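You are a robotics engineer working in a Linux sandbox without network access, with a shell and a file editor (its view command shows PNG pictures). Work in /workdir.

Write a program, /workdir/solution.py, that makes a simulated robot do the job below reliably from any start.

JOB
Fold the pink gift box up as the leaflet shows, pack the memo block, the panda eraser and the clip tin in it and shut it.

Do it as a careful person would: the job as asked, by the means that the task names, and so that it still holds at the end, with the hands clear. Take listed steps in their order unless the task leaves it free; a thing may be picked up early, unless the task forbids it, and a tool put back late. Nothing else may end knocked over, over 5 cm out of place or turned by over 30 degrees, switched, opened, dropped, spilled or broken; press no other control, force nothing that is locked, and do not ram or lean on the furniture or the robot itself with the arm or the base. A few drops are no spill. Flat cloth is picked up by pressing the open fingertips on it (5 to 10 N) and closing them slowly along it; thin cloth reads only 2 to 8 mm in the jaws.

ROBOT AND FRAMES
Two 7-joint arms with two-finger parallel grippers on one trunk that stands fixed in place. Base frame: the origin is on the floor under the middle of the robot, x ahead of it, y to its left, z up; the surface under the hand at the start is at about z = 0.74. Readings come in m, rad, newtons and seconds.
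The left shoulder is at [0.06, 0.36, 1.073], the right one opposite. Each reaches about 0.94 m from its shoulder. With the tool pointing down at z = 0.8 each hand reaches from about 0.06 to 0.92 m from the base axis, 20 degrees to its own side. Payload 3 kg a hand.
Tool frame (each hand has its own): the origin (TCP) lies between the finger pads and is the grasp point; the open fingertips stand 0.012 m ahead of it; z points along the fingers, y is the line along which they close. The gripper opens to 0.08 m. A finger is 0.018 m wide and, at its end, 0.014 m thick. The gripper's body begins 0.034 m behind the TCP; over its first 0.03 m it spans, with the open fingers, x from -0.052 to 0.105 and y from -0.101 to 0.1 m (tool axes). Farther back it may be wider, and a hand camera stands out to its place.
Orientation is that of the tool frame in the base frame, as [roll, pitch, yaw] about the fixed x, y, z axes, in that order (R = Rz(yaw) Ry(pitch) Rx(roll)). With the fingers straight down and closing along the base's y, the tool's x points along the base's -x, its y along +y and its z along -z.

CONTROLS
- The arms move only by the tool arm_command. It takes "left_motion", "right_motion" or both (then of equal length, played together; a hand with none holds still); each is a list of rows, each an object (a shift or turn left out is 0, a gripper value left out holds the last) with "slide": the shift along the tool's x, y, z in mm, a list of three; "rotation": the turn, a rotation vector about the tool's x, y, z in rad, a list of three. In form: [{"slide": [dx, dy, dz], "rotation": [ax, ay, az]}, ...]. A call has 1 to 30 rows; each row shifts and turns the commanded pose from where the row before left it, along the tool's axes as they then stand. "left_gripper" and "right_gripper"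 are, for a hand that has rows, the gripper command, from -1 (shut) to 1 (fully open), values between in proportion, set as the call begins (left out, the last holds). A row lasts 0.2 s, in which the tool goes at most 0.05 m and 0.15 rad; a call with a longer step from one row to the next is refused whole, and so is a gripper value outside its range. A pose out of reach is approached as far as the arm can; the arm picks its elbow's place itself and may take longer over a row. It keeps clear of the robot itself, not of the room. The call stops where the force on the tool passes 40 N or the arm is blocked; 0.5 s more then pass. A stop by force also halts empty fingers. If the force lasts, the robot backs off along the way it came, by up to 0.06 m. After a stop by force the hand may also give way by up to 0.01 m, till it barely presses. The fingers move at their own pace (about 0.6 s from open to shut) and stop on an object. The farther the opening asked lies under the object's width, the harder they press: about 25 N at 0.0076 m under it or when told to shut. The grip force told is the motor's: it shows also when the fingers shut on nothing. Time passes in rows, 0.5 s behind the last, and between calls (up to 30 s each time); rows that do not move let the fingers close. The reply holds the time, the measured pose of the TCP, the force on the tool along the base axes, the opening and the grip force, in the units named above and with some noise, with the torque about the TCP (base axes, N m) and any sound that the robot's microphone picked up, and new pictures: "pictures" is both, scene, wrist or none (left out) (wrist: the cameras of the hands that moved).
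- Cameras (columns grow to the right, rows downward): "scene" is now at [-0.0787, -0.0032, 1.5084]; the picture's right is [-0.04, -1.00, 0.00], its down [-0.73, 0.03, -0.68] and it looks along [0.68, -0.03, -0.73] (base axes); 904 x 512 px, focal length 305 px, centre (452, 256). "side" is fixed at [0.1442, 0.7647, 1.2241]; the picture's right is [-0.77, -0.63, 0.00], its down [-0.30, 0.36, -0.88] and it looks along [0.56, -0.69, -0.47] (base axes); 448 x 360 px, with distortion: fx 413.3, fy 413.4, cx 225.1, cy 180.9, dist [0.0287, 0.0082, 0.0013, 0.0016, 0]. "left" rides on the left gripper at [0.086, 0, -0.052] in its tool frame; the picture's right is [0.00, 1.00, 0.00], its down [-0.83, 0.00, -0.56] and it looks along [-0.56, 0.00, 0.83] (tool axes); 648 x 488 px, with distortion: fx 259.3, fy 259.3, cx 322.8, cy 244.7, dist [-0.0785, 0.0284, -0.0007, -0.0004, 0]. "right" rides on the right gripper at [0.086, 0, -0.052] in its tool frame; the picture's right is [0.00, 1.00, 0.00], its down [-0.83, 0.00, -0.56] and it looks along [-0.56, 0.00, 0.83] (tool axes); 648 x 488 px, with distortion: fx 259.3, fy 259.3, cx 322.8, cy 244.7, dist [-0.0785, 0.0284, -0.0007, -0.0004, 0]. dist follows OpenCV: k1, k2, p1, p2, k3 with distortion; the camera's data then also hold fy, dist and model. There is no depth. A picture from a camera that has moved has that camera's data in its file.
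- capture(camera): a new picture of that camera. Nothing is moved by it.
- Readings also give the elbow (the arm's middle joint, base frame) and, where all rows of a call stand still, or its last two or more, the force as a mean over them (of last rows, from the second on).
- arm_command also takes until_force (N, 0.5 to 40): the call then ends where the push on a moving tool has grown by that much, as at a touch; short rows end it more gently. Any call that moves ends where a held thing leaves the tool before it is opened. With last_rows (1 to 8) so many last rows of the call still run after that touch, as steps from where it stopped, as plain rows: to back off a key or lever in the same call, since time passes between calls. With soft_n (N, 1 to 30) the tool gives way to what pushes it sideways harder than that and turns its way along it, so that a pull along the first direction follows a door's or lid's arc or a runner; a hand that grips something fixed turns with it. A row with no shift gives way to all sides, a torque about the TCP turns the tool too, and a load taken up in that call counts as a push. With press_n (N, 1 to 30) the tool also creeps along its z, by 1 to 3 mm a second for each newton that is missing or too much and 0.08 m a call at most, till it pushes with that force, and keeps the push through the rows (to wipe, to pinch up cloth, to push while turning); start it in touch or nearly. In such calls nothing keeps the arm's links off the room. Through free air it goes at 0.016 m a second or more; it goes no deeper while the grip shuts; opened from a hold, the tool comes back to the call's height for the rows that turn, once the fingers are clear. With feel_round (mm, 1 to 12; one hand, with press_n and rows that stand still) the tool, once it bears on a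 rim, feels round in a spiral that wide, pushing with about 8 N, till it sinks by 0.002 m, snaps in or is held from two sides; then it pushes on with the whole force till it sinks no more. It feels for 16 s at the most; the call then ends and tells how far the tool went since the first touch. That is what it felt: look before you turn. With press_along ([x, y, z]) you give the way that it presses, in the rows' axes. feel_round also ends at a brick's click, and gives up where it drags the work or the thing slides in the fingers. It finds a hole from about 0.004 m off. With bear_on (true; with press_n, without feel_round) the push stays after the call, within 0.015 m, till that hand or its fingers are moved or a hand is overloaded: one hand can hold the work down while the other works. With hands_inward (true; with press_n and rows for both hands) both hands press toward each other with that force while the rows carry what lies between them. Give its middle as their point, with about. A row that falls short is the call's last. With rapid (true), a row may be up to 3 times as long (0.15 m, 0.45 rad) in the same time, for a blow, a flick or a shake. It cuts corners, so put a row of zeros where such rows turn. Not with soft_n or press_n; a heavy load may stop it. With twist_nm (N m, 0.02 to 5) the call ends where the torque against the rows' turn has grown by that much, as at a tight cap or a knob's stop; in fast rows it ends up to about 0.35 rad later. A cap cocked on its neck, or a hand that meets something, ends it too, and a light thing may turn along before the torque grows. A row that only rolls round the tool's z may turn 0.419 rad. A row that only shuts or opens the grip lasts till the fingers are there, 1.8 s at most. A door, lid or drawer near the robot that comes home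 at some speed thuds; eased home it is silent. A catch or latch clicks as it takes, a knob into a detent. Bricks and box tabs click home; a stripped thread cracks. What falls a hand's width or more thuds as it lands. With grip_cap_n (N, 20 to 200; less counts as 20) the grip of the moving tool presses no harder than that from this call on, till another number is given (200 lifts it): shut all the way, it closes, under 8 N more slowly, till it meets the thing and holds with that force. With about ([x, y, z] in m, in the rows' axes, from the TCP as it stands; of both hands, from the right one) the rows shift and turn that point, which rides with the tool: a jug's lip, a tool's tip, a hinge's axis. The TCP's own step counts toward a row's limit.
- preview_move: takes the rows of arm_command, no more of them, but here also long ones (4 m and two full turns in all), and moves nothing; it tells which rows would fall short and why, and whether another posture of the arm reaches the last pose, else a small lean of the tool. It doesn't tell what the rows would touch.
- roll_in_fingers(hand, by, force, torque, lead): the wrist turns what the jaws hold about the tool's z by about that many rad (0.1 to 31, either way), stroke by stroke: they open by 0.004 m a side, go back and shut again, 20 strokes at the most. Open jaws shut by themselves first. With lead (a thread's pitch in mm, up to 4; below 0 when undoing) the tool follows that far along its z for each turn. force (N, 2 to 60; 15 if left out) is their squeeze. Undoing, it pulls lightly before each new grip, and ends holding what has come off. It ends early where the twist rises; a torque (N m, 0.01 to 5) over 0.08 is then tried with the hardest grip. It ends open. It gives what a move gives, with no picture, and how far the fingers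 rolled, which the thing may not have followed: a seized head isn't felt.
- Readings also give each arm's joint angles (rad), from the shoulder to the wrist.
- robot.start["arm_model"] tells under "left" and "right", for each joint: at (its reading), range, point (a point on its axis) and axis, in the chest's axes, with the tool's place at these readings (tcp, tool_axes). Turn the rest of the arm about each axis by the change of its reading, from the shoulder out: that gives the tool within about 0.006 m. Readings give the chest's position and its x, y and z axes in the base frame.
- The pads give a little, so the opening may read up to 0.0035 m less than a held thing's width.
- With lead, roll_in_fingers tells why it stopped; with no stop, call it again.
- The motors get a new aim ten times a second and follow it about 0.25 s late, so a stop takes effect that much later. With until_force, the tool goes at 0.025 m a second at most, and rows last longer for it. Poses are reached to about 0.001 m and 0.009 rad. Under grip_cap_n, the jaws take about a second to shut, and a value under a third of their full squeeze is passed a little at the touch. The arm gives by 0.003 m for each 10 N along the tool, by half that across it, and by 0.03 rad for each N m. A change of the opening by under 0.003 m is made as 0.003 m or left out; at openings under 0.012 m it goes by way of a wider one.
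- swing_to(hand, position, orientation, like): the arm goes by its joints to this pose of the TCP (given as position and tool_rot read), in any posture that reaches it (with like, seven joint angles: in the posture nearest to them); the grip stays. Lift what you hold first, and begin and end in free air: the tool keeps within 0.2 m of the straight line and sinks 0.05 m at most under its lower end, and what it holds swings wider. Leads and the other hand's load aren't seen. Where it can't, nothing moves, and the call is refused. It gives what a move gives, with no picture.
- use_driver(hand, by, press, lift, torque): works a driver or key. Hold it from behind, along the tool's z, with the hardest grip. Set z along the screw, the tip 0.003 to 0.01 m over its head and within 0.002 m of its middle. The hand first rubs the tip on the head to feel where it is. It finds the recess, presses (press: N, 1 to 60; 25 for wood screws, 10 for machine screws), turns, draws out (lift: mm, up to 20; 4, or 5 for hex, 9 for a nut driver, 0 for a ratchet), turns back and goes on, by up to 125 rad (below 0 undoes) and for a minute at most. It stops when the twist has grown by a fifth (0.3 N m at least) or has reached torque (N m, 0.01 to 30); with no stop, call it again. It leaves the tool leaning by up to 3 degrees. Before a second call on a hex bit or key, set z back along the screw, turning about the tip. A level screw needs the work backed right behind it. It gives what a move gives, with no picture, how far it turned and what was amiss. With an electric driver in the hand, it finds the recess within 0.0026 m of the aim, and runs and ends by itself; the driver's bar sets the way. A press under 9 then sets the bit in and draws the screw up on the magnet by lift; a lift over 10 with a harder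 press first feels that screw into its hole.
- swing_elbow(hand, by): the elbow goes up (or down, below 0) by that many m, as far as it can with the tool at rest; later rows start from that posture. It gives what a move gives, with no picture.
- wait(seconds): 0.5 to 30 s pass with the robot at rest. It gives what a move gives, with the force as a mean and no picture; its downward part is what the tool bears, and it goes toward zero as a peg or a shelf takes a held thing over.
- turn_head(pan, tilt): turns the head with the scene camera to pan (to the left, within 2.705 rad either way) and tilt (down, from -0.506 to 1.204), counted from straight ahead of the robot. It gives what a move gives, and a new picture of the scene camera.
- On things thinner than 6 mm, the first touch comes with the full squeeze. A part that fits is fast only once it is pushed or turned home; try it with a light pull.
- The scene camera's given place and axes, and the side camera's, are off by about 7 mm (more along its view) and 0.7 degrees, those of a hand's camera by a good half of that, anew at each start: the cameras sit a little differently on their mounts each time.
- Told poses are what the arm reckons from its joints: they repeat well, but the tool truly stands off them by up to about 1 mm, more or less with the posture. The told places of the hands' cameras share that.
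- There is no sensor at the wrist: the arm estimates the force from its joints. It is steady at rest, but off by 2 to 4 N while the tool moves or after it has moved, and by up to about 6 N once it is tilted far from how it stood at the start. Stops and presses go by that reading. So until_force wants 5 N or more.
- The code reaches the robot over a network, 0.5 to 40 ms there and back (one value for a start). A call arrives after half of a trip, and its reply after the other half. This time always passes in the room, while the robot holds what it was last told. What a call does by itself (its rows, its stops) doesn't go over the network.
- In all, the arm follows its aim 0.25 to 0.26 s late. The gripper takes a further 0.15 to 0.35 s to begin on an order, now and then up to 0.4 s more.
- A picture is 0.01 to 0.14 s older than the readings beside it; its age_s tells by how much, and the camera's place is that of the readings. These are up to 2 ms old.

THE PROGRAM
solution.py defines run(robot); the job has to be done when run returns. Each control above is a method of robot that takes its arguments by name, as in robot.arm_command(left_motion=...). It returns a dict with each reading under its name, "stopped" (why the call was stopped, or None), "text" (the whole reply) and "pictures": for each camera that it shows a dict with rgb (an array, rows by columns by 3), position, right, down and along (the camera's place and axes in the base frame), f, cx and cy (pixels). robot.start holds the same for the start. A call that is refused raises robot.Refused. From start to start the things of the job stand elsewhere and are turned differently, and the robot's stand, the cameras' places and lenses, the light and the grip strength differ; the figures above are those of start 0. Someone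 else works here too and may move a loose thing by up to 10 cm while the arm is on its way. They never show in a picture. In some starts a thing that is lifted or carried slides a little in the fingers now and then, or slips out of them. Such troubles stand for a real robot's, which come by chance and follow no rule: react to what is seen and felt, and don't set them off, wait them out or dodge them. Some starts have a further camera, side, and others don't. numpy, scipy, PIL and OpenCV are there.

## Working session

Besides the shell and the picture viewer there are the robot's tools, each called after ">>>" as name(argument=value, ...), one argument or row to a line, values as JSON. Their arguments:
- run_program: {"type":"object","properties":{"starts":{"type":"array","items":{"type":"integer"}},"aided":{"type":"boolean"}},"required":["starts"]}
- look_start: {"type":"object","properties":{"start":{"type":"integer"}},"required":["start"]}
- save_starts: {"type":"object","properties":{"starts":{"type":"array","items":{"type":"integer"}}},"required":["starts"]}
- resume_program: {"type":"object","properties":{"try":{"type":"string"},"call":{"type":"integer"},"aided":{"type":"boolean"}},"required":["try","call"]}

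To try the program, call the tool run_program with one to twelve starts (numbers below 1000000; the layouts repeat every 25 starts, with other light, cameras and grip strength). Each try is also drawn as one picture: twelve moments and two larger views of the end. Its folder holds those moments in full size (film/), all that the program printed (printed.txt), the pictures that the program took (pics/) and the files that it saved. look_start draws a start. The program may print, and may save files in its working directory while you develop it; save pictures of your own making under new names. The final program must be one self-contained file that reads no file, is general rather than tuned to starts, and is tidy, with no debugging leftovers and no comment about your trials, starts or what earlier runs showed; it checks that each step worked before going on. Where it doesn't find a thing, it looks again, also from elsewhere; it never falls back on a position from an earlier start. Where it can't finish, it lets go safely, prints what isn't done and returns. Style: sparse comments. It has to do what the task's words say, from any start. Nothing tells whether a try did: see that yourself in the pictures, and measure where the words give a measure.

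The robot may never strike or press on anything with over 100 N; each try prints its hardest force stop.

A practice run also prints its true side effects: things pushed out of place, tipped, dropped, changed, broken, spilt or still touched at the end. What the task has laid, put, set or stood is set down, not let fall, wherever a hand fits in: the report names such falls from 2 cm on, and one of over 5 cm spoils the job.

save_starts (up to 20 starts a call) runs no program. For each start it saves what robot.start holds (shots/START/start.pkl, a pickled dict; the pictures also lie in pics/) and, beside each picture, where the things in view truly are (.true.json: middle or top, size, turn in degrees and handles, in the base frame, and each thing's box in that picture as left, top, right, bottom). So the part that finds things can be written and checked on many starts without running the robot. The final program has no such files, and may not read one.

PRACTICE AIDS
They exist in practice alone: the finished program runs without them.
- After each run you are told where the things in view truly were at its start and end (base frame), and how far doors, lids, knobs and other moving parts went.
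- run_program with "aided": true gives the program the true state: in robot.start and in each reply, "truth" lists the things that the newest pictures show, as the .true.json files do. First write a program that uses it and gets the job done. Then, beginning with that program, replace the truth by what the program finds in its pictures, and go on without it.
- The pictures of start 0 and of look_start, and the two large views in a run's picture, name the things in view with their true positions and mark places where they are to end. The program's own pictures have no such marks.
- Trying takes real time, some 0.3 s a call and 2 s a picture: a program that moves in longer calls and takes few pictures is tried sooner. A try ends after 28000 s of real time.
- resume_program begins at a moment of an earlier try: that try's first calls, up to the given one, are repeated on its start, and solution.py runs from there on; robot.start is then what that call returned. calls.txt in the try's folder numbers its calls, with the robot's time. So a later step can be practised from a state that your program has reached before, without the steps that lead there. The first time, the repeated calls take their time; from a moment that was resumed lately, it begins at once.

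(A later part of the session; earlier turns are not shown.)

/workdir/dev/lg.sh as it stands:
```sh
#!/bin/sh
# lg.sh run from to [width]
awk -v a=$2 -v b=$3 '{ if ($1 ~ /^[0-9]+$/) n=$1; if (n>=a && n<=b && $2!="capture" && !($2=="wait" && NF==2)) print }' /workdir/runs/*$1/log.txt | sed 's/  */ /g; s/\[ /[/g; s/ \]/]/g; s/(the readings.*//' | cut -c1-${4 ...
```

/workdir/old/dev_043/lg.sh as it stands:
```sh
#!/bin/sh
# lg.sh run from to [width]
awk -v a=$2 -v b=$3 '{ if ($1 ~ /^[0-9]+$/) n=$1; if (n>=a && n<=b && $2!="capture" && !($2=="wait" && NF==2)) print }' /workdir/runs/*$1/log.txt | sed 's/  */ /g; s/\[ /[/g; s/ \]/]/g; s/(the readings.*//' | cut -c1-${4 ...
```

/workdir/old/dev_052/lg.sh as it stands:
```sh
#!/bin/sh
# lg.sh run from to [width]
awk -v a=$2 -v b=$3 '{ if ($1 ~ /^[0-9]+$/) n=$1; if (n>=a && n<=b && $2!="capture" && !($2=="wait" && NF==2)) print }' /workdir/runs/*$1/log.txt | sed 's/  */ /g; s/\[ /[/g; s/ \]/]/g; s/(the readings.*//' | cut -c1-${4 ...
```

>>> run_program(
  starts=[0,10,19,20,7,3,4,12],
  aided=true,
)

```text
start 0: the program ran to its end; ended at 860 s after 462 calls; force stops 0; side effects: none; picture: runs/055_start0/film.png
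truly, at the start (base frame, m): pink gift box middle [0.591, 0.111, 0.741], turned -13.0 degrees; memo block middle [0.663, -0.159, 0.753], turned 112.0 degrees; pink gift box inside top [0.591, 0.113, 0.743], turned -13.0 degrees; panda eraser middle [0.587, -0.185, 0.752], turned 103.0 degrees; clip tin middle [0.746, -0.131, 0.753], turned 109.0 degrees; pink gift box left side middle [0.478, 0.136, 0.741], turned to 0.0 degrees (shut 90.0, open 0.0); pink gift box left back ear middle [0.501, 0.239, 0.741], turned to 0.0 degrees (shut 90.0, open 0.0); blue present tray middle [0.67, -0.157, 0.746], turned 19.0 degrees; pink gift box back wall middle [0.614, 0.215, 0.741], turned to -0.0 degrees (shut 90.0, open 0.0); pink gift box left front ear middle [0.454, 0.031, 0.741], turned to -0.0 degrees (shut 90.0, open 0.0); pink gift box front wall middle [0.568, 0.007, 0.741], turned to -0.0 degrees (shut 90.0, open 0.0); pink gift box left lid wing middle [0.533, 0.339, 0.741], turned to 0.0 degrees (shut 90.0, open 0.0); pink gift box wall top middle [0.562, -0.02, 0.741], turned to -0.0 degrees (shut 90.0, open 0.0); pink gift box inner wall middle [0.556, -0.047, 0.741], turned to 0.0 degrees (shut 90.0, open 0.0); pink gift box lid middle [0.636, 0.313, 0.741], turned to 0.0 degrees (shut 90.0, open 0.0); pink gift box right side middle [0.704, 0.086, 0.741], turned to 0.0 degrees (shut 90.0, open 0.0)
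truly, at the end (base frame, m): pink gift box middle [0.562, 0.073, 0.741], turned -1.0 degrees; memo block middle [0.598, 0.089, 0.752], turned 90.0 degrees; pink gift box inside top [0.562, 0.075, 0.743], turned -1.0 degrees; panda eraser middle [0.561, 0.04, 0.751], turned 179.0 degrees; clip tin middle [0.526, 0.092, 0.752], turned 90.0 degrees; pink gift box wall top middle [0.56, -0.005, 0.791], turned to 81.0 degrees (shut 90.0, open 0.0); pink gift box front wall middle [0.56, -0.008, 0.766], turned to 89.5 degrees (shut 90.0, open 0.0); pink gift box inner wall middle [0.561, -0.001, 0.767], turned to 98.0 degrees (shut 90.0, open 0.0); pink gift box lid flap middle [0.561, 0.003, 0.764], turned to 84.8 degrees (shut 90.0, open 0.0); pink gift box right front ear middle [0.623, -0.006, 0.766], turned to 89.6 degrees (shut 90.0, open 0.0); pink gift box left front ear middle [0.498, -0.004, 0.766], turned to 89.6 degrees (shut 90.0, open 0.0); blue present tray middle [0.67, -0.156, 0.746], turned 19.0 degrees; pink gift box lid middle [0.562, 0.081, 0.787], turned to 94.9 degrees (shut 90.0, open 0.0); pink gift box left lid wing middle [0.474, 0.08, 0.768], turned to 88.2 degrees (shut 90.0, open 0.0); pink gift box left side middle [0.47, 0.075, 0.766], turned to 90.2 degrees (shut 90.0, open 0.0); pink gift box left back ear middle [0.499, 0.153, 0.766], turned to 89.5 degrees (shut 90.0, open 0.0)
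truly, parts that move: pink gift box left side turns from 90 (shut) to 0 (open) degrees: 0 at the start, -0.2 to 148 on the way, 90.2 at the end; pink gift box left back ear turns from 90 (shut) to 0 (open) degrees: 0 at the start, -27.8 to 157.4 on the way, 89.5 at the end; pink gift box back wall turns from 90 (shut) to 0 (open) degrees: -0 at the start, -5.7 to 90.5 on the way, 87.6 at the end; pink gift box left front ear turns from 90 (shut) to 0 (open) degrees: -0 at the start, -27.6 to 157.2 on the way, 89.6 at the end; pink gift box front wall turns from 90 (shut) to 0 (open) degrees: -0 at the start, -0.2 to 90.7 on the way, 89.5 at the end; pink gift box left lid wing turns from 90 (shut) to 0 (open) degrees: 0 at the start, 0 to 152.9 on the way, 88.2 at the end; pink gift box wall top turns from 90 (shut) to 0 (open) degrees: -0 at the start, -0.5 to 97.8 on the way, 81 at the end; pink gift box inner wall turns from 90 (shut) to 0 (open) degrees: 0 at the start, 0 to 109.7 on the way, 98 at the end
INJECT roll
RETREAT Stuck('injected') call 192
INJECT local
all done t=860

start 10: the program ran to its end; ended at 931 s after 496 calls; force stops 0; side effects: none; picture: runs/055_start10/film.png
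truly, at the start (base frame, m): pink gift box middle [0.653, 0.103, 0.741], turned 32.0 degrees; memo block middle [0.691, -0.247, 0.753], turned 86.0 degrees; pink gift box inside top [0.652, 0.105, 0.743], turned 32.0 degrees; panda eraser middle [0.611, -0.237, 0.752], turned 77.0 degrees; clip tin middle [0.778, -0.257, 0.753], turned 83.0 degrees; blue present tray middle [0.699, -0.248, 0.746], turned -7.0 degrees; pink gift box back wall middle [0.596, 0.193, 0.741], turned to -0.0 degrees (shut 90.0, open 0.0); pink gift box right side middle [0.751, 0.165, 0.741], turned to -0.0 degrees (shut 90.0, open 0.0); pink gift box right back ear middle [0.695, 0.254, 0.741], turned to 0.0 degrees (shut 90.0, open 0.0); pink gift box left side middle [0.554, 0.042, 0.741], turned to 0.0 degrees (shut 90.0, open 0.0); pink gift box front wall middle [0.709, 0.013, 0.741], turned to -0.0 degrees (shut 90.0, open 0.0); pink gift box left back ear middle [0.498, 0.132, 0.741], turned to 0.0 degrees (shut 90.0, open 0.0); pink gift box wall top middle [0.724, -0.011, 0.741], turned to -0.0 degrees (shut 90.0, open 0.0); pink gift box right front ear middle [0.808, 0.074, 0.741], turned to -0.0 degrees (shut 90.0, open 0.0); pink gift box lid middle [0.543, 0.279, 0.741], turned to -0.0 degrees (shut 90.0, open 0.0); pink gift box left front ear middle [0.611, -0.049, 0.741], turned to -0.0 degrees (shut 90.0, open 0.0)
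truly, at the end (base frame, m): pink gift box middle [0.605, 0.073, 0.741], turned 0.0 degrees; memo block middle [0.64, 0.087, 0.752], turned 89.0 degrees; pink gift box inside top [0.605, 0.075, 0.743], turned 0.0 degrees; panda eraser middle [0.604, 0.039, 0.751], turned 179.0 degrees; clip tin middle [0.568, 0.089, 0.752], turned 79.0 degrees; pink gift box wall top middle [0.604, -0.005, 0.791], turned to 80.7 degrees (shut 90.0, open 0.0); pink gift box front wall middle [0.604, -0.009, 0.766], turned to 89.5 degrees (shut 90.0, open 0.0); pink gift box inner wall middle [0.604, -0.002, 0.767], turned to 98.3 degrees (shut 90.0, open 0.0); pink gift box lid flap middle [0.604, 0.003, 0.764], turned to 84.8 degrees (shut 90.0, open 0.0); pink gift box right front ear middle [0.667, -0.006, 0.766], turned to 89.6 degrees (shut 90.0, open 0.0); pink gift box left front ear middle [0.542, -0.005, 0.766], turned to 89.6 degrees (shut 90.0, open 0.0); pink gift box lid middle [0.605, 0.08, 0.787], turned to 94.9 degrees (shut 90.0, open 0.0); blue present tray middle [0.699, -0.248, 0.746], turned -7.0 degrees; pink gift box left lid wing middle [0.517, 0.079, 0.768], turned to 88.5 degrees (shut 90.0, open 0.0); pink gift box left side middle [0.513, 0.074, 0.766], turned to 89.7 degrees (shut 90.0, open 0.0); pink gift box left back ear middle [0.541, 0.152, 0.766], turned to 89.6 degrees (shut 90.0, open 0.0)
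truly, parts that move: pink gift box back wall turns from 90 (shut) to 0 (open) degrees: -0 at the start, -6.6 to 90.5 on the way, 87.6 at the end; pink gift box right side turns from 90 (shut) to 0 (open) degrees: -0 at the start, -0 to 148.4 on the way, 89.7 at the end; pink gift box right back ear turns from 90 (shut) to 0 (open) degrees: 0 at the start, -28.3 to 156.2 on the way, 89.7 at the end; pink gift box left side turns from 90 (shut) to 0 (open) degrees: 0 at the start, 0 to 146 on the way, 89.7 at the end; pink gift box front wall turns from 90 (shut) to 0 (open) degrees: -0 at the start, -0.7 to 90.6 on the way, 89.5 at the end; pink gift box left back ear turns from 90 (shut) to 0 (open) degrees: 0 at the start, -22.6 to 156.3 on the way, 89.6 at the end; pink gift box wall top turns from 90 (shut) to 0 (open) degrees: -0 at the start, -0.4 to 97.7 on the way, 80.7 at the end; pink gift box right front ear turns from 90 (shut) to 0 (open) degrees: -0 at the start, -27.9 to 156.8 on the way, 89.6 at the end
INJECT roll
RETREAT Stuck('injected') call 225
INJECT local
all done t=931

start 19: the program ran to its end; ended at 924 s after 498 calls; force stops 2, the hardest at 40 N; side effects: none; picture: runs/055_start19/film.png
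truly, at the start (base frame, m): pink gift box middle [0.635, 0.186, 0.741], turned 14.0 degrees; memo block middle [0.731, -0.164, 0.753], turned -3.0 degrees; pink gift box inside top [0.634, 0.188, 0.743], turned 14.0 degrees; panda eraser middle [0.739, -0.084, 0.752], turned -12.0 degrees; clip tin middle [0.722, -0.252, 0.753], turned -6.0 degrees; pink gift box left back ear middle [0.497, 0.261, 0.741], turned to 0.0 degrees (shut 90.0, open 0.0); blue present tray middle [0.73, -0.172, 0.746], turned -96.0 degrees; pink gift box left side middle [0.522, 0.159, 0.741], turned to 0.0 degrees (shut 90.0, open 0.0); pink gift box left lid wing middle [0.482, 0.365, 0.741], turned to 0.0 degrees (shut 90.0, open 0.0); pink gift box back wall middle [0.609, 0.29, 0.741], turned to -0.0 degrees (shut 90.0, open 0.0); pink gift box lid middle [0.585, 0.388, 0.741], turned to 0.0 degrees (shut 90.0, open 0.0); pink gift box left front ear middle [0.548, 0.054, 0.741], turned to -0.0 degrees (shut 90.0, open 0.0); pink gift box front wall middle [0.66, 0.083, 0.741], turned to -0.0 degrees (shut 90.0, open 0.0); pink gift box wall top middle [0.667, 0.056, 0.741], turned to -0.0 degrees (shut 90.0, open 0.0); pink gift box right back ear middle [0.722, 0.317, 0.741], turned to 0.0 degrees (shut 90.0, open 0.0); pink gift box lid flap middle [0.562, 0.481, 0.741], turned to 0.0 degrees (shut 90.0, open 0.0)
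truly, at the end (base frame, m): pink gift box middle [0.56, 0.098, 0.741], turned 0.0 degrees; memo block middle [0.595, 0.114, 0.752], turned -91.0 degrees; pink gift box inside top [0.56, 0.1, 0.743], turned 0.0 degrees; panda eraser middle [0.559, 0.062, 0.751], turned 0.0 degrees; clip tin middle [0.521, 0.115, 0.752], turned -19.0 degrees; pink gift box wall top middle [0.56, 0.019, 0.791], turned to 83.3 degrees (shut 90.0, open 0.0); pink gift box front wall middle [0.56, 0.016, 0.766], turned to 89.5 degrees (shut 90.0, open 0.0); pink gift box inner wall middle [0.56, 0.023, 0.767], turned to 97.1 degrees (shut 90.0, open 0.0); pink gift box lid flap middle [0.56, 0.027, 0.765], turned to 83.6 degrees (shut 90.0, open 0.0); pink gift box right front ear middle [0.622, 0.02, 0.766], turned to 89.6 degrees (shut 90.0, open 0.0); pink gift box left front ear middle [0.497, 0.019, 0.766], turned to 89.6 degrees (shut 90.0, open 0.0); pink gift box lid middle [0.56, 0.105, 0.788], turned to 94.5 degrees (shut 90.0, open 0.0); pink gift box left lid wing middle [0.472, 0.102, 0.769], turned to 89.0 degrees (shut 90.0, open 0.0); pink gift box left side middle [0.468, 0.098, 0.766], turned to 89.6 degrees (shut 90.0, open 0.0); pink gift box left back ear middle [0.495, 0.176, 0.766], turned to 89.4 degrees (shut 90.0, open 0.0); pink gift box back wall middle [0.56, 0.181, 0.766], turned to 87.5 degrees (shut 90.0, open 0.0)
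truly, parts that move: pink gift box left back ear turns from 90 (shut) to 0 (open) degrees: 0 at the start, -24.1 to 157.3 on the way, 89.4 at the end; pink gift box left side turns from 90 (shut) to 0 (open) degrees: 0 at the start, 0 to 146.5 on the way, 89.6 at the end; pink gift box left lid wing turns from 90 (shut) to 0 (open) degrees: 0 at the start, 0 to 154.4 on the way, 89 at the end; pink gift box back wall turns from 90 (shut) to 0 (open) degrees: -0 at the start, -6.7 to 90.5 on the way, 87.5 at the end; pink gift box lid turns from 90 (shut) to 0 (open) degrees: 0 at the start, -0.2 to 94.5 on the way, 94.5 at the end; pink gift box left front ear turns from 90 (shut) to 0 (open) degrees: -0 at the start, -23.8 to 156.6 on the way, 89.6 at the end; pink gift box front wall turns from 90 (shut) to 0 (open) degrees: -0 at the start, -0.6 to 90.8 on the way, 89.5 at the end; pink gift box wall top turns from 90 (shut) to 0 (open) degrees: -0 at the start, -0.5 to 98.5 on the way, 83.3 at the end
INJECT roll
RETREAT Stuck('injected') call 194
HARD at call 281
RETREAT Stuck('stopped in row 6 (left hand): the force on the tool passed its limit at 40 N (the r call 281
HARD at call 282
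INJECT local
all done t=924

start 20: the program ran to its end; ended at 1030 s after 552 calls; force stops 2, the hardest at 40 N; side effects: none; picture: runs/055_start20/film.png
truly, at the start (base frame, m): pink gift box middle [0.603, 0.234, 0.741], turned 3.0 degrees; memo block middle [0.542, -0.084, 0.753], turned 78.0 degrees; pink gift box inside top [0.603, 0.236, 0.743], turned 3.0 degrees; panda eraser middle [0.465, -0.064, 0.752], turned 69.0 degrees; clip tin middle [0.627, -0.107, 0.753], turned 75.0 degrees; pink gift box left side middle [0.487, 0.229, 0.741], turned to 0.0 degrees (shut 90.0, open 0.0); pink gift box left back ear middle [0.482, 0.335, 0.741], turned to 0.0 degrees (shut 90.0, open 0.0); blue present tray middle [0.55, -0.086, 0.746], turned -15.0 degrees; pink gift box left front ear middle [0.492, 0.122, 0.741], turned to -0.0 degrees (shut 90.0, open 0.0); pink gift box left lid wing middle [0.487, 0.44, 0.741], turned to 0.0 degrees (shut 90.0, open 0.0); pink gift box back wall middle [0.598, 0.341, 0.741], turned to -0.0 degrees (shut 90.0, open 0.0); pink gift box front wall middle [0.608, 0.128, 0.741], turned to -0.0 degrees (shut 90.0, open 0.0); pink gift box lid middle [0.593, 0.442, 0.741], turned to 0.0 degrees (shut 90.0, open 0.0); pink gift box wall top middle [0.61, 0.1, 0.741], turned to -0.0 degrees (shut 90.0, open 0.0); pink gift box inner wall middle [0.611, 0.073, 0.741], turned to 0.0 degrees (shut 90.0, open 0.0); pink gift box right side middle [0.719, 0.24, 0.741], turned to 0.0 degrees (shut 90.0, open 0.0)
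truly, at the end (base frame, m): pink gift box middle [0.566, 0.142, 0.741], turned 0.0 degrees; memo block middle [0.599, 0.16, 0.752], turned 90.0 degrees; pink gift box inside top [0.566, 0.144, 0.743], turned 0.0 degrees; panda eraser middle [0.564, 0.108, 0.751], turned -179.0 degrees; clip tin middle [0.529, 0.16, 0.752], turned 50.0 degrees; pink gift box wall top middle [0.566, 0.063, 0.791], turned to 80.2 degrees (shut 90.0, open 0.0); blue present tray middle [0.55, -0.086, 0.746], turned -15.0 degrees; pink gift box front wall middle [0.566, 0.06, 0.766], turned to 89.5 degrees (shut 90.0, open 0.0); pink gift box inner wall middle [0.566, 0.067, 0.768], turned to 98.9 degrees (shut 90.0, open 0.0); pink gift box left front ear middle [0.503, 0.064, 0.767], turned to 89.6 degrees (shut 90.0, open 0.0); pink gift box right front ear middle [0.628, 0.064, 0.767], turned to 89.6 degrees (shut 90.0, open 0.0); pink gift box lid flap middle [0.566, 0.341, 0.906], turned to 51.5 degrees (shut 90.0, open 0.0); pink gift box left lid wing middle [0.478, 0.295, 0.834], turned to 87.3 degrees (shut 90.0, open 0.0); pink gift box left side middle [0.474, 0.142, 0.766], turned to 88.7 degrees (shut 90.0, open 0.0); pink gift box lid middle [0.566, 0.309, 0.822], turned to 43.0 degrees (shut 90.0, open 0.0); pink gift box left back ear middle [0.501, 0.219, 0.767], turned to 91.7 degrees (shut 90.0, open 0.0)
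truly, parts that move: pink gift box left side turns from 90 (shut) to 0 (open) degrees: 0 at the start, 0 to 146.8 on the way, 88.7 at the end; pink gift box left back ear turns from 90 (shut) to 0 (open) degrees: 0 at the start, -24.8 to 157.1 on the way, 91.7 at the end; pink gift box left front ear turns from 90 (shut) to 0 (open) degrees: -0 at the start, -24.5 to 157.6 on the way, 89.6 at the end; pink gift box left lid wing turns from 90 (shut) to 0 (open) degrees: 0 at the start, 0 to 152.2 on the way, 87.3 at the end; pink gift box back wall turns from 90 (shut) to 0 (open) degrees: -0 at the start, -10.8 to 90.5 on the way, 50.6 at the end; pink gift box front wall turns from 90 (shut) to 0 (open) degrees: -0 at the start, -0.3 to 90.7 on the way, 89.5 at the end; pink gift box lid turns from 90 (shut) to 0 (open) degrees: 0 at the start, -0.6 to 85.8 on the way, 43 at the end; pink gift box wall top turns from 90 (shut) to 0 (open) degrees: -0 at the start, -0.5 to 97.9 on the way, 80.2 at the end
HARD at call 199
RETREAT Stuck('stopped in row 2 (left hand): the force on the tool passed its limit at 40 N (the r call 200
HARD at call 296
RETREAT Stuck('stopped in row 1 (right hand): the force on the tool passed its limit at 40 N (the  call 297
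INJECT outer
RETREAT Stuck('the lid jams') call 490
RETREAT Stuck('the lid jams') call 514
RETREAT Stuck('the lid jams') call 541
FAILED in shut the lid doesn't stay shut call 552

start 7: the program ran to its end; ended at 1225 s after 675 calls; force stops 5, the hardest at 40 N; side effects: none; picture: runs/055_start7/film.png
truly, at the start (base frame, m): pink gift box middle [0.514, 0.095, 0.741], turned -2.0 degrees; memo block middle [0.516, -0.215, 0.753], turned -65.0 degrees; pink gift box inside top [0.514, 0.097, 0.743], turned -2.0 degrees; panda eraser middle [0.59, -0.186, 0.752], turned -74.0 degrees; clip tin middle [0.434, -0.248, 0.753], turned -68.0 degrees; blue present tray middle [0.508, -0.218, 0.746], turned -158.0 degrees; pink gift box inner wall middle [0.509, -0.067, 0.741], turned to -0.0 degrees (shut 90.0, open 0.0); pink gift box back wall middle [0.517, 0.201, 0.741], turned to -0.0 degrees (shut 90.0, open 0.0); pink gift box left back ear middle [0.401, 0.204, 0.741], turned to 0.0 degrees (shut 90.0, open 0.0); pink gift box wall top middle [0.51, -0.039, 0.741], turned to -0.0 degrees (shut 90.0, open 0.0); pink gift box left side middle [0.398, 0.098, 0.741], turned to 0.0 degrees (shut 90.0, open 0.0); pink gift box lid middle [0.52, 0.302, 0.741], turned to 0.0 degrees (shut 90.0, open 0.0); pink gift box right back ear middle [0.633, 0.197, 0.741], turned to 0.0 degrees (shut 90.0, open 0.0); pink gift box front wall middle [0.511, -0.011, 0.741], turned to -0.0 degrees (shut 90.0, open 0.0); pink gift box right side middle [0.63, 0.092, 0.741], turned to 0.0 degrees (shut 90.0, open 0.0); pink gift box left lid wing middle [0.415, 0.308, 0.741], turned to 0.0 degrees (shut 90.0, open 0.0)
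truly, at the end (base frame, m): pink gift box middle [0.563, 0.073, 0.741], turned 0.0 degrees; memo block middle [0.597, 0.092, 0.752], turned -90.0 degrees; pink gift box inside top [0.563, 0.074, 0.743], turned 0.0 degrees; panda eraser middle [0.562, 0.041, 0.751], turned 0.0 degrees; clip tin middle [0.525, 0.092, 0.752], turned -84.0 degrees; pink gift box wall top middle [0.563, -0.006, 0.791], turned to 79.6 degrees (shut 90.0, open 0.0); pink gift box front wall middle [0.563, -0.009, 0.766], turned to 89.5 degrees (shut 90.0, open 0.0); pink gift box inner wall middle [0.563, -0.002, 0.768], turned to 99.4 degrees (shut 90.0, open 0.0); pink gift box right front ear middle [0.626, -0.006, 0.767], turned to 89.6 degrees (shut 90.0, open 0.0); pink gift box left front ear middle [0.5, -0.006, 0.767], turned to 89.6 degrees (shut 90.0, open 0.0); blue present tray middle [0.508, -0.218, 0.746], turned -158.0 degrees; pink gift box lid flap middle [0.562, 0.27, 0.906], turned to 55.0 degrees (shut 90.0, open 0.0); pink gift box left lid wing middle [0.474, 0.225, 0.834], turned to 86.1 degrees (shut 90.0, open 0.0); pink gift box left side middle [0.471, 0.073, 0.766], turned to 88.7 degrees (shut 90.0, open 0.0); pink gift box lid middle [0.562, 0.24, 0.822], turned to 43.4 degrees (shut 90.0, open 0.0); pink gift box left back ear middle [0.498, 0.15, 0.767], turned to 91.4 degrees (shut 90.0, open 0.0)
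truly, parts that move: pink gift box inner wall turns from 90 (shut) to 0 (open) degrees: -0 at the start, -0 to 113.8 on the way, 99.4 at the end; pink gift box back wall turns from 90 (shut) to 0 (open) degrees: -0 at the start, -12.2 to 90.5 on the way, 47.9 at the end; pink gift box left back ear turns from 90 (shut) to 0 (open) degrees: 0 at the start, -25.7 to 156.5 on the way, 91.4 at the end; pink gift box wall top turns from 90 (shut) to 0 (open) degrees: -0 at the start, -0.4 to 98 on the way, 79.6 at the end; pink gift box left side turns from 90 (shut) to 0 (open) degrees: 0 at the start, 0 to 147.1 on the way, 88.7 at the end; pink gift box lid turns from 90 (shut) to 0 (open) degrees: 0 at the start, -0.5 to 85.6 on the way, 43.4 at the end; pink gift box right back ear turns from 90 (shut) to 0 (open) degrees: 0 at the start, -26.8 to 156.5 on the way, 94.1 at the end; pink gift box front wall turns from 90 (shut) to 0 (open) degrees: -0 at the start, -2 to 90.9 on the way, 89.5 at the end
HARD at call 231
RETREAT Stuck('stopped in row 1 (left hand): the force on the tool passed its limit at 40 N (the r call 232
HARD at call 283
RETREAT Stuck('stopped in row 2 (left hand): the force on the tool passed its limit at 40 N (the r call 284
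HARD at call 357
RETREAT Stuck('stopped in row 3 (left hand): the force on the tool passed its limit at 40 N (the r call 357
HARD at call 358
HARD at call 425
RETREAT Stuck('stopped in row 1 (right hand): the force on the tool passed its limit at 40 N (the  call 426
INJECT outer
RETREAT Stuck('the lid jams') call 612
RETREAT Stuck('the lid jams') call 638
RETREAT Stuck('the lid jams') call 664
FAILED in shut the lid doesn't stay shut call 675

start 3: the program ran to its end; ended at 1218 s after 664 calls; force stops 1, the hardest at 40 N; side effects: none; picture: runs/055_start3/film.png
truly, at the start (base frame, m): pink gift box middle [0.645, 0.308, 0.741], turned 28.0 degrees; memo block middle [0.727, -0.122, 0.753], turned 79.0 degrees; pink gift box inside top [0.644, 0.309, 0.743], turned 28.0 degrees; panda eraser middle [0.649, -0.103, 0.752], turned 70.0 degrees; clip tin middle [0.813, -0.142, 0.753], turned 76.0 degrees; pink gift box left side middle [0.543, 0.252, 0.741], turned to 0.0 degrees (shut 90.0, open 0.0); pink gift box left back ear middle [0.493, 0.345, 0.741], turned to 0.0 degrees (shut 90.0, open 0.0); pink gift box left front ear middle [0.594, 0.158, 0.741], turned to -0.0 degrees (shut 90.0, open 0.0); pink gift box left lid wing middle [0.452, 0.442, 0.741], turned to 0.0 degrees (shut 90.0, open 0.0); blue present tray middle [0.735, -0.124, 0.746], turned -14.0 degrees; pink gift box back wall middle [0.594, 0.401, 0.741], turned to -0.0 degrees (shut 90.0, open 0.0); pink gift box lid middle [0.546, 0.49, 0.741], turned to -0.0 degrees (shut 90.0, open 0.0); pink gift box front wall middle [0.696, 0.214, 0.741], turned to -0.0 degrees (shut 90.0, open 0.0); pink gift box wall top middle [0.709, 0.19, 0.741], turned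 to -0.0 degrees (shut 90.0, open 0.0); pink gift box inner wall middle [0.722, 0.166, 0.741], turned to -0.0 degrees (shut 90.0, open 0.0); pink gift box right back ear middle [0.697, 0.456, 0.741], turned to 0.0 degrees (shut 90.0, open 0.0)
truly, at the end (base frame, m): pink gift box middle [0.561, 0.107, 0.741], turned 1.0 degrees; memo block middle [0.596, 0.126, 0.752], turned 90.0 degrees; pink gift box inside top [0.561, 0.109, 0.743], turned 1.0 degrees; panda eraser middle [0.561, 0.072, 0.751], turned -180.0 degrees; clip tin middle [0.523, 0.125, 0.752], turned 58.0 degrees; pink gift box wall top middle [0.562, 0.029, 0.791], turned to 81.6 degrees (shut 90.0, open 0.0); pink gift box front wall middle [0.562, 0.025, 0.766], turned to 89.5 degrees (shut 90.0, open 0.0); pink gift box inner wall middle [0.562, 0.032, 0.767], turned to 97.5 degrees (shut 90.0, open 0.0); pink gift box right front ear middle [0.624, 0.029, 0.767], turned to 89.6 degrees (shut 90.0, open 0.0); pink gift box left front ear middle [0.499, 0.028, 0.767], turned to 89.6 degrees (shut 90.0, open 0.0); pink gift box lid flap middle [0.558, 0.306, 0.906], turned to 49.0 degrees (shut 90.0, open 0.0); pink gift box left lid wing middle [0.471, 0.259, 0.834], turned to 88.3 degrees (shut 90.0, open 0.0); pink gift box left side middle [0.469, 0.106, 0.766], turned to 88.8 degrees (shut 90.0, open 0.0); pink gift box lid middle [0.558, 0.274, 0.821], turned to 43.5 degrees (shut 90.0, open 0.0); pink gift box left back ear middle [0.495, 0.184, 0.767], turned to 92.0 degrees (shut 90.0, open 0.0); blue present tray middle [0.736, -0.125, 0.746], turned -13.0 degrees
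truly, parts that move: pink gift box left side turns from 90 (shut) to 0 (open) degrees: 0 at the start, 0 to 145.9 on the way, 88.8 at the end; pink gift box left back ear turns from 90 (shut) to 0 (open) degrees: 0 at the start, -22.3 to 157.3 on the way, 92 at the end; pink gift box left front ear turns from 90 (shut) to 0 (open) degrees: -0 at the start, -22 to 156.5 on the way, 89.6 at the end; pink gift box left lid wing turns from 90 (shut) to 0 (open) degrees: 0 at the start, 0 to 152.9 on the way, 88.3 at the end; pink gift box back wall turns from 90 (shut) to 0 (open) degrees: -0 at the start, -7 to 90.5 on the way, 48.7 at the end; pink gift box lid turns from 90 (shut) to 0 (open) degrees: -0 at the start, -1 to 86.1 on the way, 43.5 at the end; pink gift box front wall turns from 90 (shut) to 0 (open) degrees: -0 at the start, -1 to 91 on the way, 89.5 at the end; pink gift box wall top turns from 90 (shut) to 0 (open) degrees: -0 at the start, -0.5 to 97.5 on the way, 81.6 at the end
INJECT roll
RETREAT Stuck('injected') call 239
HARD at call 277
RETREAT Stuck('stopped in row 2 (left hand): the force on the tool passed its limit at 40 N (the r call 278
RETREAT Stuck('a pose is out of reach') call 404
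INJECT outer
RETREAT Stuck('the lid jams') call 601
RETREAT Stuck('the lid jams') call 627
RETREAT Stuck('the lid jams') call 653
FAILED in shut the lid doesn't stay shut call 664

start 4: the program ran to its end; ended at 1199 s after 644 calls; force stops 2, the hardest at 40 N; side effects: none; picture: runs/055_start4/film.png
truly, at the start (base frame, m): pink gift box middle [0.549, 0.138, 0.741], turned -31.0 degrees; memo block middle [0.637, -0.169, 0.753], turned 57.0 degrees; pink gift box inside top [0.55, 0.14, 0.743], turned -31.0 degrees; panda eraser middle [0.572, -0.122, 0.752], turned 48.0 degrees; clip tin middle [0.708, -0.22, 0.753], turned 54.0 degrees; pink gift box left side middle [0.45, 0.198, 0.741], turned to 0.0 degrees (shut 90.0, open 0.0); pink gift box left front ear middle [0.394, 0.106, 0.741], turned to -0.0 degrees (shut 90.0, open 0.0); pink gift box front wall middle [0.494, 0.047, 0.741], turned to -0.0 degrees (shut 90.0, open 0.0); pink gift box left back ear middle [0.505, 0.289, 0.741], turned to 0.0 degrees (shut 90.0, open 0.0); blue present tray middle [0.643, -0.173, 0.746], turned -36.0 degrees; pink gift box back wall middle [0.604, 0.229, 0.741], turned to -0.0 degrees (shut 90.0, open 0.0); pink gift box wall top middle [0.48, 0.023, 0.741], turned to -0.0 degrees (shut 90.0, open 0.0); pink gift box inner wall middle [0.466, 0.0, 0.741], turned to 0.0 degrees (shut 90.0, open 0.0); pink gift box right side middle [0.649, 0.078, 0.741], turned to 0.0 degrees (shut 90.0, open 0.0); pink gift box right front ear middle [0.593, -0.014, 0.741], turned to -0.0 degrees (shut 90.0, open 0.0); pink gift box right back ear middle [0.703, 0.169, 0.741], turned to 0.0 degrees (shut 90.0, open 0.0)
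truly, at the end (base frame, m): pink gift box middle [0.563, 0.079, 0.741], turned 0.0 degrees; memo block middle [0.598, 0.096, 0.752], turned 90.0 degrees; pink gift box inside top [0.563, 0.081, 0.743], turned 0.0 degrees; panda eraser middle [0.564, 0.046, 0.751], turned 177.0 degrees; clip tin middle [0.528, 0.1, 0.752], turned 43.0 degrees; pink gift box wall top middle [0.563, 0.001, 0.791], turned to 80.4 degrees (shut 90.0, open 0.0); pink gift box front wall middle [0.563, -0.002, 0.766], turned to 89.5 degrees (shut 90.0, open 0.0); pink gift box inner wall middle [0.563, 0.005, 0.768], turned to 98.7 degrees (shut 90.0, open 0.0); pink gift box right front ear middle [0.626, 0.001, 0.767], turned to 89.6 degrees (shut 90.0, open 0.0); pink gift box left front ear middle [0.501, 0.001, 0.767], turned to 89.6 degrees (shut 90.0, open 0.0); blue present tray middle [0.643, -0.173, 0.746], turned -36.0 degrees; pink gift box lid flap middle [0.563, 0.279, 0.906], turned to 51.0 degrees (shut 90.0, open 0.0); pink gift box left lid wing middle [0.475, 0.233, 0.833], turned to 87.0 degrees (shut 90.0, open 0.0); pink gift box left side middle [0.471, 0.079, 0.766], turned to 88.8 degrees (shut 90.0, open 0.0); pink gift box lid middle [0.563, 0.247, 0.821], turned to 43.2 degrees (shut 90.0, open 0.0); pink gift box left back ear middle [0.499, 0.157, 0.767], turned to 92.2 degrees (shut 90.0, open 0.0)
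truly, parts that move: pink gift box left side turns from 90 (shut) to 0 (open) degrees: 0 at the start, 0 to 148.1 on the way, 88.8 at the end; pink gift box left front ear turns from 90 (shut) to 0 (open) degrees: -0 at the start, -27.8 to 156.5 on the way, 89.6 at the end; pink gift box front wall turns from 90 (shut) to 0 (open) degrees: -0 at the start, -0.2 to 90.6 on the way, 89.5 at the end; pink gift box left back ear turns from 90 (shut) to 0 (open) degrees: 0 at the start, -27.8 to 157.4 on the way, 92.2 at the end; pink gift box back wall turns from 90 (shut) to 0 (open) degrees: -0 at the start, -9.2 to 90.6 on the way, 48.6 at the end; pink gift box wall top turns from 90 (shut) to 0 (open) degrees: -0 at the start, -0.4 to 97.8 on the way, 80.4 at the end; pink gift box inner wall turns from 90 (shut) to 0 (open) degrees: 0 at the start, -1.5 to 111.2 on the way, 98.7 at the end; pink gift box right side turns from 90 (shut) to 0 (open) degrees: 0 at the start, 0 to 146.6 on the way, 88.8 at the end
HARD at call 78
RETREAT Stuck('stopped in row 10 (left hand): the force on the tool passed its limit at 40 N (the  call 78
RETREAT Stuck('a pose is out of reach') call 222
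INJECT roll
RETREAT Stuck('injected') call 271
HARD at call 352
RETREAT Stuck('stopped in row 5 (right hand): the force on the tool passed its limit at 40 N (the  call 352
INJECT outer
RETREAT Stuck('the lid jams') call 587
RETREAT Stuck('the lid jams') call 610
RETREAT Stuck('the lid jams') call 633
FAILED in shut the lid doesn't stay shut call 644

start 12: the program ran to its end; ended at 1105 s after 583 calls; force stops 0; side effects: none; picture: runs/055_start12/film.png
truly, at the start (base frame, m): pink gift box middle [0.719, 0.289, 0.741], turned 9.0 degrees; memo block middle [0.766, -0.13, 0.753], turned -144.0 degrees; pink gift box inside top [0.718, 0.29, 0.743], turned 9.0 degrees; panda eraser middle [0.81, -0.197, 0.752], turned -153.0 degrees; clip tin middle [0.718, -0.057, 0.753], turned -147.0 degrees; pink gift box left side middle [0.604, 0.27, 0.741], turned to 0.0 degrees (shut 90.0, open 0.0); pink gift box left back ear middle [0.587, 0.374, 0.741], turned to 0.0 degrees (shut 90.0, open 0.0); pink gift box back wall middle [0.701, 0.394, 0.741], turned to -0.0 degrees (shut 90.0, open 0.0); pink gift box left front ear middle [0.622, 0.164, 0.741], turned to -0.0 degrees (shut 90.0, open 0.0); pink gift box left lid wing middle [0.58, 0.479, 0.741], turned to 0.0 degrees (shut 90.0, open 0.0); pink gift box front wall middle [0.736, 0.184, 0.741], turned to -0.0 degrees (shut 90.0, open 0.0); pink gift box lid middle [0.684, 0.493, 0.741], turned to 0.0 degrees (shut 90.0, open 0.0); blue present tray middle [0.762, -0.124, 0.746], turned 123.0 degrees; pink gift box wall top middle [0.741, 0.156, 0.741], turned to -0.0 degrees (shut 90.0, open 0.0); pink gift box right side middle [0.833, 0.308, 0.741], turned to 0.0 degrees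 (shut 90.0, open 0.0); pink gift box right back ear middle [0.816, 0.412, 0.741], turned to 0.0 degrees (shut 90.0, open 0.0)
truly, at the end (base frame, m): pink gift box middle [0.611, 0.16, 0.741], turned 0.0 degrees; memo block middle [0.648, 0.177, 0.752], turned 91.0 degrees; pink gift box inside top [0.611, 0.162, 0.743], turned 0.0 degrees; panda eraser middle [0.612, 0.125, 0.751], turned -180.0 degrees; clip tin middle [0.573, 0.177, 0.752], turned -172.0 degrees; pink gift box wall top middle [0.612, 0.082, 0.791], turned to 81.8 degrees (shut 90.0, open 0.0); pink gift box front wall middle [0.612, 0.078, 0.766], turned to 89.5 degrees (shut 90.0, open 0.0); pink gift box inner wall middle [0.612, 0.085, 0.767], turned to 97.3 degrees (shut 90.0, open 0.0); pink gift box right front ear middle [0.674, 0.082, 0.766], turned to 89.6 degrees (shut 90.0, open 0.0); pink gift box left front ear middle [0.549, 0.082, 0.767], turned to 89.6 degrees (shut 90.0, open 0.0); pink gift box lid flap middle [0.611, 0.357, 0.908], turned to 50.1 degrees (shut 90.0, open 0.0); pink gift box left lid wing middle [0.524, 0.312, 0.834], turned to 89.6 degrees (shut 90.0, open 0.0); pink gift box left side middle [0.519, 0.16, 0.766], turned to 88.9 degrees (shut 90.0, open 0.0); pink gift box lid middle [0.611, 0.327, 0.822], turned to 43.5 degrees (shut 90.0, open 0.0); pink gift box left back ear middle [0.547, 0.237, 0.766], turned to 91.9 degrees (shut 90.0, open 0.0); blue present tray middle [0.762, -0.124, 0.746], turned 123.0 degrees
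truly, parts that move: pink gift box left side turns from 90 (shut) to 0 (open) degrees: 0 at the start, -0.1 to 147 on the way, 88.9 at the end; pink gift box left back ear turns from 90 (shut) to 0 (open) degrees: 0 at the start, -25.3 to 157.1 on the way, 91.9 at the end; pink gift box back wall turns from 90 (shut) to 0 (open) degrees: -0 at the start, -9.1 to 90.5 on the way, 48.8 at the end; pink gift box left front ear turns from 90 (shut) to 0 (open) degrees: -0 at the start, -25 to 156.2 on the way, 89.6 at the end; pink gift box left lid wing turns from 90 (shut) to 0 (open) degrees: 0 at the start, -0.4 to 154.8 on the way, 89.6 at the end; pink gift box front wall turns from 90 (shut) to 0 (open) degrees: -0 at the start, -0.3 to 90.6 on the way, 89.5 at the end; pink gift box lid turns from 90 (shut) to 0 (open) degrees: 0 at the start, -0.4 to 85.9 on the way, 43.5 at the end; pink gift box wall top turns from 90 (shut) to 0 (open) degrees: -0 at the start, -0.4 to 98 on the way, 81.8 at the end
INJECT roll
RETREAT Stuck('injected') call 203
INJECT outer
RETREAT Stuck('the lid jams') call 520
RETREAT Stuck('the lid jams') call 546
RETREAT Stuck('the lid jams') call 572
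FAILED in shut the lid doesn't stay shut call 583
```

```bash
cd /workdir; dev/lg.sh 055_start12 497 532 150
```

```text
FIT v52 left good 223 0.87 at [609.5 163.8] 0.2 doubt [0.2 0.6 0.1] err [1.2 -1.6] 0.5 back=46(None) lid=54(49.0)
499 l [-2.1 21.1 190.8] e[-2.1 -0.3 0.] F [0 0 0] w0/23N |o20 [-1 1 1] -0 
500 l [-0.9 152.9 171.3] F [0 -1 1] w0/23N |o19 [-1 2 1] -0 lf=48 l=37 
501 l [-0.5 248. 87.] F [-1 0 1] w0/23N |o18 [-1 2 1] -0 lf=50 l=24 
502 l [-0.9 254.8 75.3] F [0 -1 1] w0/23N |o18 [-1 2 1] -0 
504 l [-0.8 133.3 184.5] F [0 1 -2] w0/23N |o17 [-1 2 1] -0 l=31 
505 l [-0.9 239.4 300.9] F [0 -2 0] w80 |o18 [-1 2 1] -0 bw=4 
FIT v53 left good 203 0.84 at [610.4 165.2] 0.0 doubt [0.4 0.7 0.1] err [1.2 -0.6] 0.0 back=4(4.0) lid=31(None) flap=49(49.6)
508 l [-0.9 239. 301.] F [0 -1 0] w80 |o18 [-1 1 1] -0 
509 r [-0.6 -84.6 80.6] e[-0.2 -0.3 15.7] F [0 0 1] w60 |o1 [-1 1 1] -0 
510 r [-0. -86.2 72.7] F [-2 1 2] w60 |o1 [-1 1 1] -0 
511 r [0.1 -86.4 72.7] F [-2 1 2] w60 |o1 [-1 1 1] -0 
512 r [0.5 -86.1 63.6] e[0.5 -0.1 4.9] F [-1 1 1] w60 |o1 [-1 1 1] -0 TOUCH
513 r [0.6 -85.1 63.4] F [-7 -1 19] w60 |o1 [-1 1 1] -0 
514 l [-0.9 239.3 301.2] F [-1 1 -1] w80 |o20 [-1 1 1] -0 
FIT v54 left good 195 0.82 at [610.6 165.6] 0.1 doubt [0.4 0.8 0.1] err [1.4 -0.6] 0.1 back=4(4.2) lid=31(None)
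517 l [-0.3 335.7 113.9] F [-1 0 1] w0/24N |o20 [-2 0 1] -0 
518 l [-0.4 258.4 77.3] F [-1 1 0] w0/23N |o19 [-2 0 1] -0 
519 l [-0.7 143.7 176.] F [0 2 -2] w0/24N |o18 [-2 0 1] -0 l=56 
520 l [-1.1 54.3 178.] e[-1.1 38.6 21.3] F [-1 3 3] w0/23N |o18 [-1 0 2] -0 wt=81 l=68 TOUCH
RETREAT Stuck('the lid jams') call 520
521 l [-0.9 54.9 177.1] F [0 2 3] w0/24N |o18 [-1 0 2] -0 
522 r [-0.4 -86.8 79.8] e[-0.6 -1.3 16.4] F [0 0 -1] w60 |o4 [-1 -1 1] -0 
523 r [-0.3 -85.8 150.3] F [0 -1 1] w60 |o3 [-1 -1 1] -0 bw=50 lbe=98 
524 l [-1.1 54.3 176.8] F [-1 0 4] w0/24N |o1 [-1 -1 1] -0 
525 r [-0.3 -85.8 150.] F [0 -1 0] w60 |o4 [-1 -1 1] -0 
526 r [0.8 -189.5 170.4] F [-1 -1 0] w80 |o2 [-1 -2 1] -0 rbe=97 
527 l [-59.3 20.4 258.3] e[0.7 0.4 -1.7] F [0 0 0] w80 |o2 [-1 -2 1] -0 l=44 lbe=92 
529 l [-59.2 20.3 258.3] e[0.8 0.3 -1.7] F [0 0 0] w80 |o2 [-1 -2 1] -0 
FIT v55 left good 120 0.71 at [610.3 163.3] 0.3 doubt [0.7 0.7 0.2] err [0.5 -0.6] 0.3 back=97(None) lid=92(43.5)
FIT v55 left good 154 0.56 at [610.7 163.4] 0.3 doubt [0.2 0.5 0.1] err [0.8 -0.5] 0.3 back=46(None) lid=46(43.5)
FIT v55 left BAD 58 0.40 at [610.3 163.3] 0.4 doubt [0.7 0.8 0.2] err [0.5 -0.5] 0.4 back=75(None) lid=50(43.5)
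FIT v55 left good 210 0.74 at [609.2 164.2] 0.5 doubt [0.4 0.5 0.1] err [-0.6 0.3] 0.5 back=35(None) lid=22(43.5)
532 l [1.4 239.7 299.7] F [0 -2 -1] w80 |o2 [1 0 1] -1 
```

```bash
cd /workdir; for a in "19 279 283" "20 197 200" "20 294 297" "7 355 358" "7 423 426" "3 402 404" "4 76 78" "4 220 222" "4 350 352"; do set -- $a; echo "== $a"; dev/lg.sh 055_start$1 $2 $3 170 | grep -v RETREAT; done; python dev/clear.py 055_start{0,3,4,7,10,12,19,20} | sed 's/fore/f/g; s/wrist/w/g; s/hand/h/g'
```

```text
== 19 279 283
279 l [-145.7 255.2 15.5] F [0 -1 -2] w0/20N |o26 [2 1 2] 1 
280 l [-141.4 255.3 15.3] e[-10.9 0.2 0.2] F [-2 -1 -2] w0/20N |o25 [2 1 2] 1 TOUCH
HARD at call 281
281 l [-140.9 255.5 16.4] e[-4.5 0.4 1.4] F [1 0 0] w10 |o1 [4 -1 2] -0 llw=1 stopped in row 6 (left hand): the force on the tool passed its limit at 40 N 
HARD at call 282
282 l [-141.1 254.7 14.4] e[-0.2 -0.8 -135.6] F [0 -1 0] w0 |o2 [4 0 1] -0 stopped in row 1 (left hand): the force on the tool passed its limit at 40 N 
283 r [1. 165.9 42.3] e[1.1 2. 25.3] F [0 1 -2] w30 |o2 [4 0 2] -0 
== 20 197 200
197 r [0.1 -77.5 20.1] e[0.1 -1.5 0.4] F [-2 -1 0] w31 |o15 [2 -1 2] 0 iw=101 wt=78 
HARD at call 199
199 r [1.1 -76.7 19.1] e[1.1 -3.7 1.4] F [-1 1 0] w9/37N |o3 [3 2 2] 0 iw=100 wt=80 ls=89 heard: click, click stopped in row 2 (left hand): the force on the tool passed i
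200 r [1.2 -76.8 19.1] F [-1 0 0] w34 |o2 [3 2 2] 0 iw=99 
== 20 294 297
294 l [0.1 307.8 52.5] e[0.1 1.6 -0.3] F [2 3 2] w40 |o21 [1 1 2] 0 
295 l [0. 294.4 27.3] F [2 4 0] w40 |o19 [1 1 2] 0 
HARD at call 296
296 l [0.8 294.7 27.2] F [2 3 0] w3/37N |o3 [0 2 2] 0 lf=70 stopped in row 1 (right hand): the force on the tool passed its limit at 40 N 
297 l [0.7 294.7 27.3] F [2 3 0] w40 |o3 [0 2 1] 0 lf=56 
== 7 355 358
355 l [-144.8 255.2 15.2] F [0 0 2] w0/31N |o27 [2 0 2] 1 
356 l [-144.9 255.2 15.2] F [0 0 2] w0/31N |o27 [2 0 2] 1 
HARD at call 357
357 l [-144.3 255.2 15.] e[-13.8 0.1 -0.1] F [0 1 4] w10 |o3 [2 -2 2] 0 stopped in row 3 (left hand): the force on the tool passed its limit at 40 N 
HARD at call 358
358 l [-143.9 254.4 14.7] e[0.4 -0.8 -135.3] F [0 0 3] w0 |o2 [2 -2 2] 0 stopped in row 1 (left ha
== 7 423 426
423 l [-1.2 306.3 52.8] F [0 1 5] w40 |o19 [1 -1 2] 0 
424 l [-1.2 293.4 27.6] F [0 2 4] w40 |o18 [1 -1 2] 0 
HARD at call 425
425 l [-1. 293.6 26.4] F [0 1 3] w2/40N |o3 [1 1 1] 0 lf=70 stopped in row 1 (right hand): the force on the tool passed its limit at 40 N 
426 l [-1. 293.6 26.4] F [0 1 3] w40 |o3 [1 1 1] 0 lf=53 
== 3 402 404
403 l [0.9 79.3 228.2] F [0 1 -1] w40 |o17 [-1 2 2] 0 1 lf=45 l=6 
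404 l [0.9 79.3 228.2] e[0.7 18.7 -40.9] F [0 1 -1] w40 |o17 [-1 2 2] 0 1 left hand out of reach, approached as far as the arm can: row 1 (row 1: the arm would meet the o
== 4 76 78
FIT v15 left good 145 0.76 at [586. 194.7] -12.4 doubt [0.1 0.2 0.1] err [-0.3 -1.4] -0.2 
HARD at call 78
78 l [162. 55.4 49.9] e[1. 0.4 22.2] F [0 3 0] w9 |o2 [0 1 1] 0 stopped in row 10 (left hand): the force on the tool passed its limit at 40 N 
== 4 220 222
220 r [0.5 -190.2 42.3] e[0.5 -3. -0.4] F [2 -5 0] w0/24N |o24 [1 0 1] 1 iw=7 wt=8 fw=10 
221 r [0.6 -175.7 70.3] e[0.6 -2. -0.] F [-1 -5 1] w0/23N |o24 [1 0 1] 1 iw=11 wt=12 fw=24 
222 r [0.7 -159.9 88.2] e[0.7 -7.3 -4.5] F [0 -3 0] w0/23N |o24 [1 0 1] 1 fw=38 right hand out of reach, approached as far as the arm can: row 4 (row 4: the arm would mee
== 4 350 352
350 l [-125.1 258.8 110.3] F [0 1 0] w0/24N |o26 [2 0 2] 1 
351 swing_elbow 
HARD at call 352
352 l [-144.1 255.1 44.9] e[1.4 -0. 15.2] F [-1 -1 0] w0/24N |o5 [3 -1 2] 1 left hand out of reach, approached as far as the arm can: row 5 (row 5: the arm would meet the
055_start0 fold_side 24 f/w @52 | fold_ears 56 f/w @114 | fold_ears 47 f/f @126 | raise_fro 22 h/h @166 | roll_fron 44 f/h @232 | fold_lid 26 f/w @269 | fold_back 16 h/f @327 | shut 37 f/f @429
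055_start3 fold_side 45 f/f @100 | fold_ears 37 f/f @138 | raise_fro 22 h/h @212 | roll_fron 58 f/f @301 | fold_lid 24 f/f @361 | fold_back 17 h/f @400 | pack_all 40 f/f @441 | shut 10 h/f @572
055_start4 fold_side 10 f/w @144 | fold_ears 37 f/w @170 | fold_ears 38 f/f @182 | raise_fro 12 h/h @226 | roll_fron 19 f/h @310 | fold_lid -2 f/w @405 | fold_back 25 f/f @425 | pack_all 50 f/w @500 | shut 17 h/w @558
055_start7 fold_side 34 f/w @52 | fold_ears 47 f/f @160 | raise_fro 21 h/h @201 | roll_fron 52 f/f @307 | fold_lid 21 f/f @363 | fold_back 17 h/f @448 | pack_all 59 f/w @497 | shut 11 h/f @584
055_start10 fold_ears 49 f/f @158 | raise_fro 22 h/h @199 | fold_lid 35 f/f @340 | fold_back 23 h/f @360 | shut 50 f/f @461
055_start12 fold_side 29 f/w @63 | fold_ears 37 f/f @137 | raise_fro 25 h/h @177 | roll_fron 50 f/h @242 | fold_lid 30 f/w @280 | fold_back 23 h/f @346 | pack_all 47 f/f @374 | shut 9 h/f @492
055_start19 fold_side 39 f/w @51 | fold_ears 47 f/f @127 | raise_fro 22 h/h @168 | fold_lid 26 f/f @287 | fold_back 14 h/f @353 | pack_all 58 f/f @382 | shut 21 f/f @464
055_start20 fold_side 26 f/w @44 | fold_ears 53 f/w @106 | fold_ears 43 f/f @118 | raise_fro 23 f/h @159 | fold_lid 27 f/w @241 | pack_all 52 f/w @368 | shut 17 h/w @462
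```

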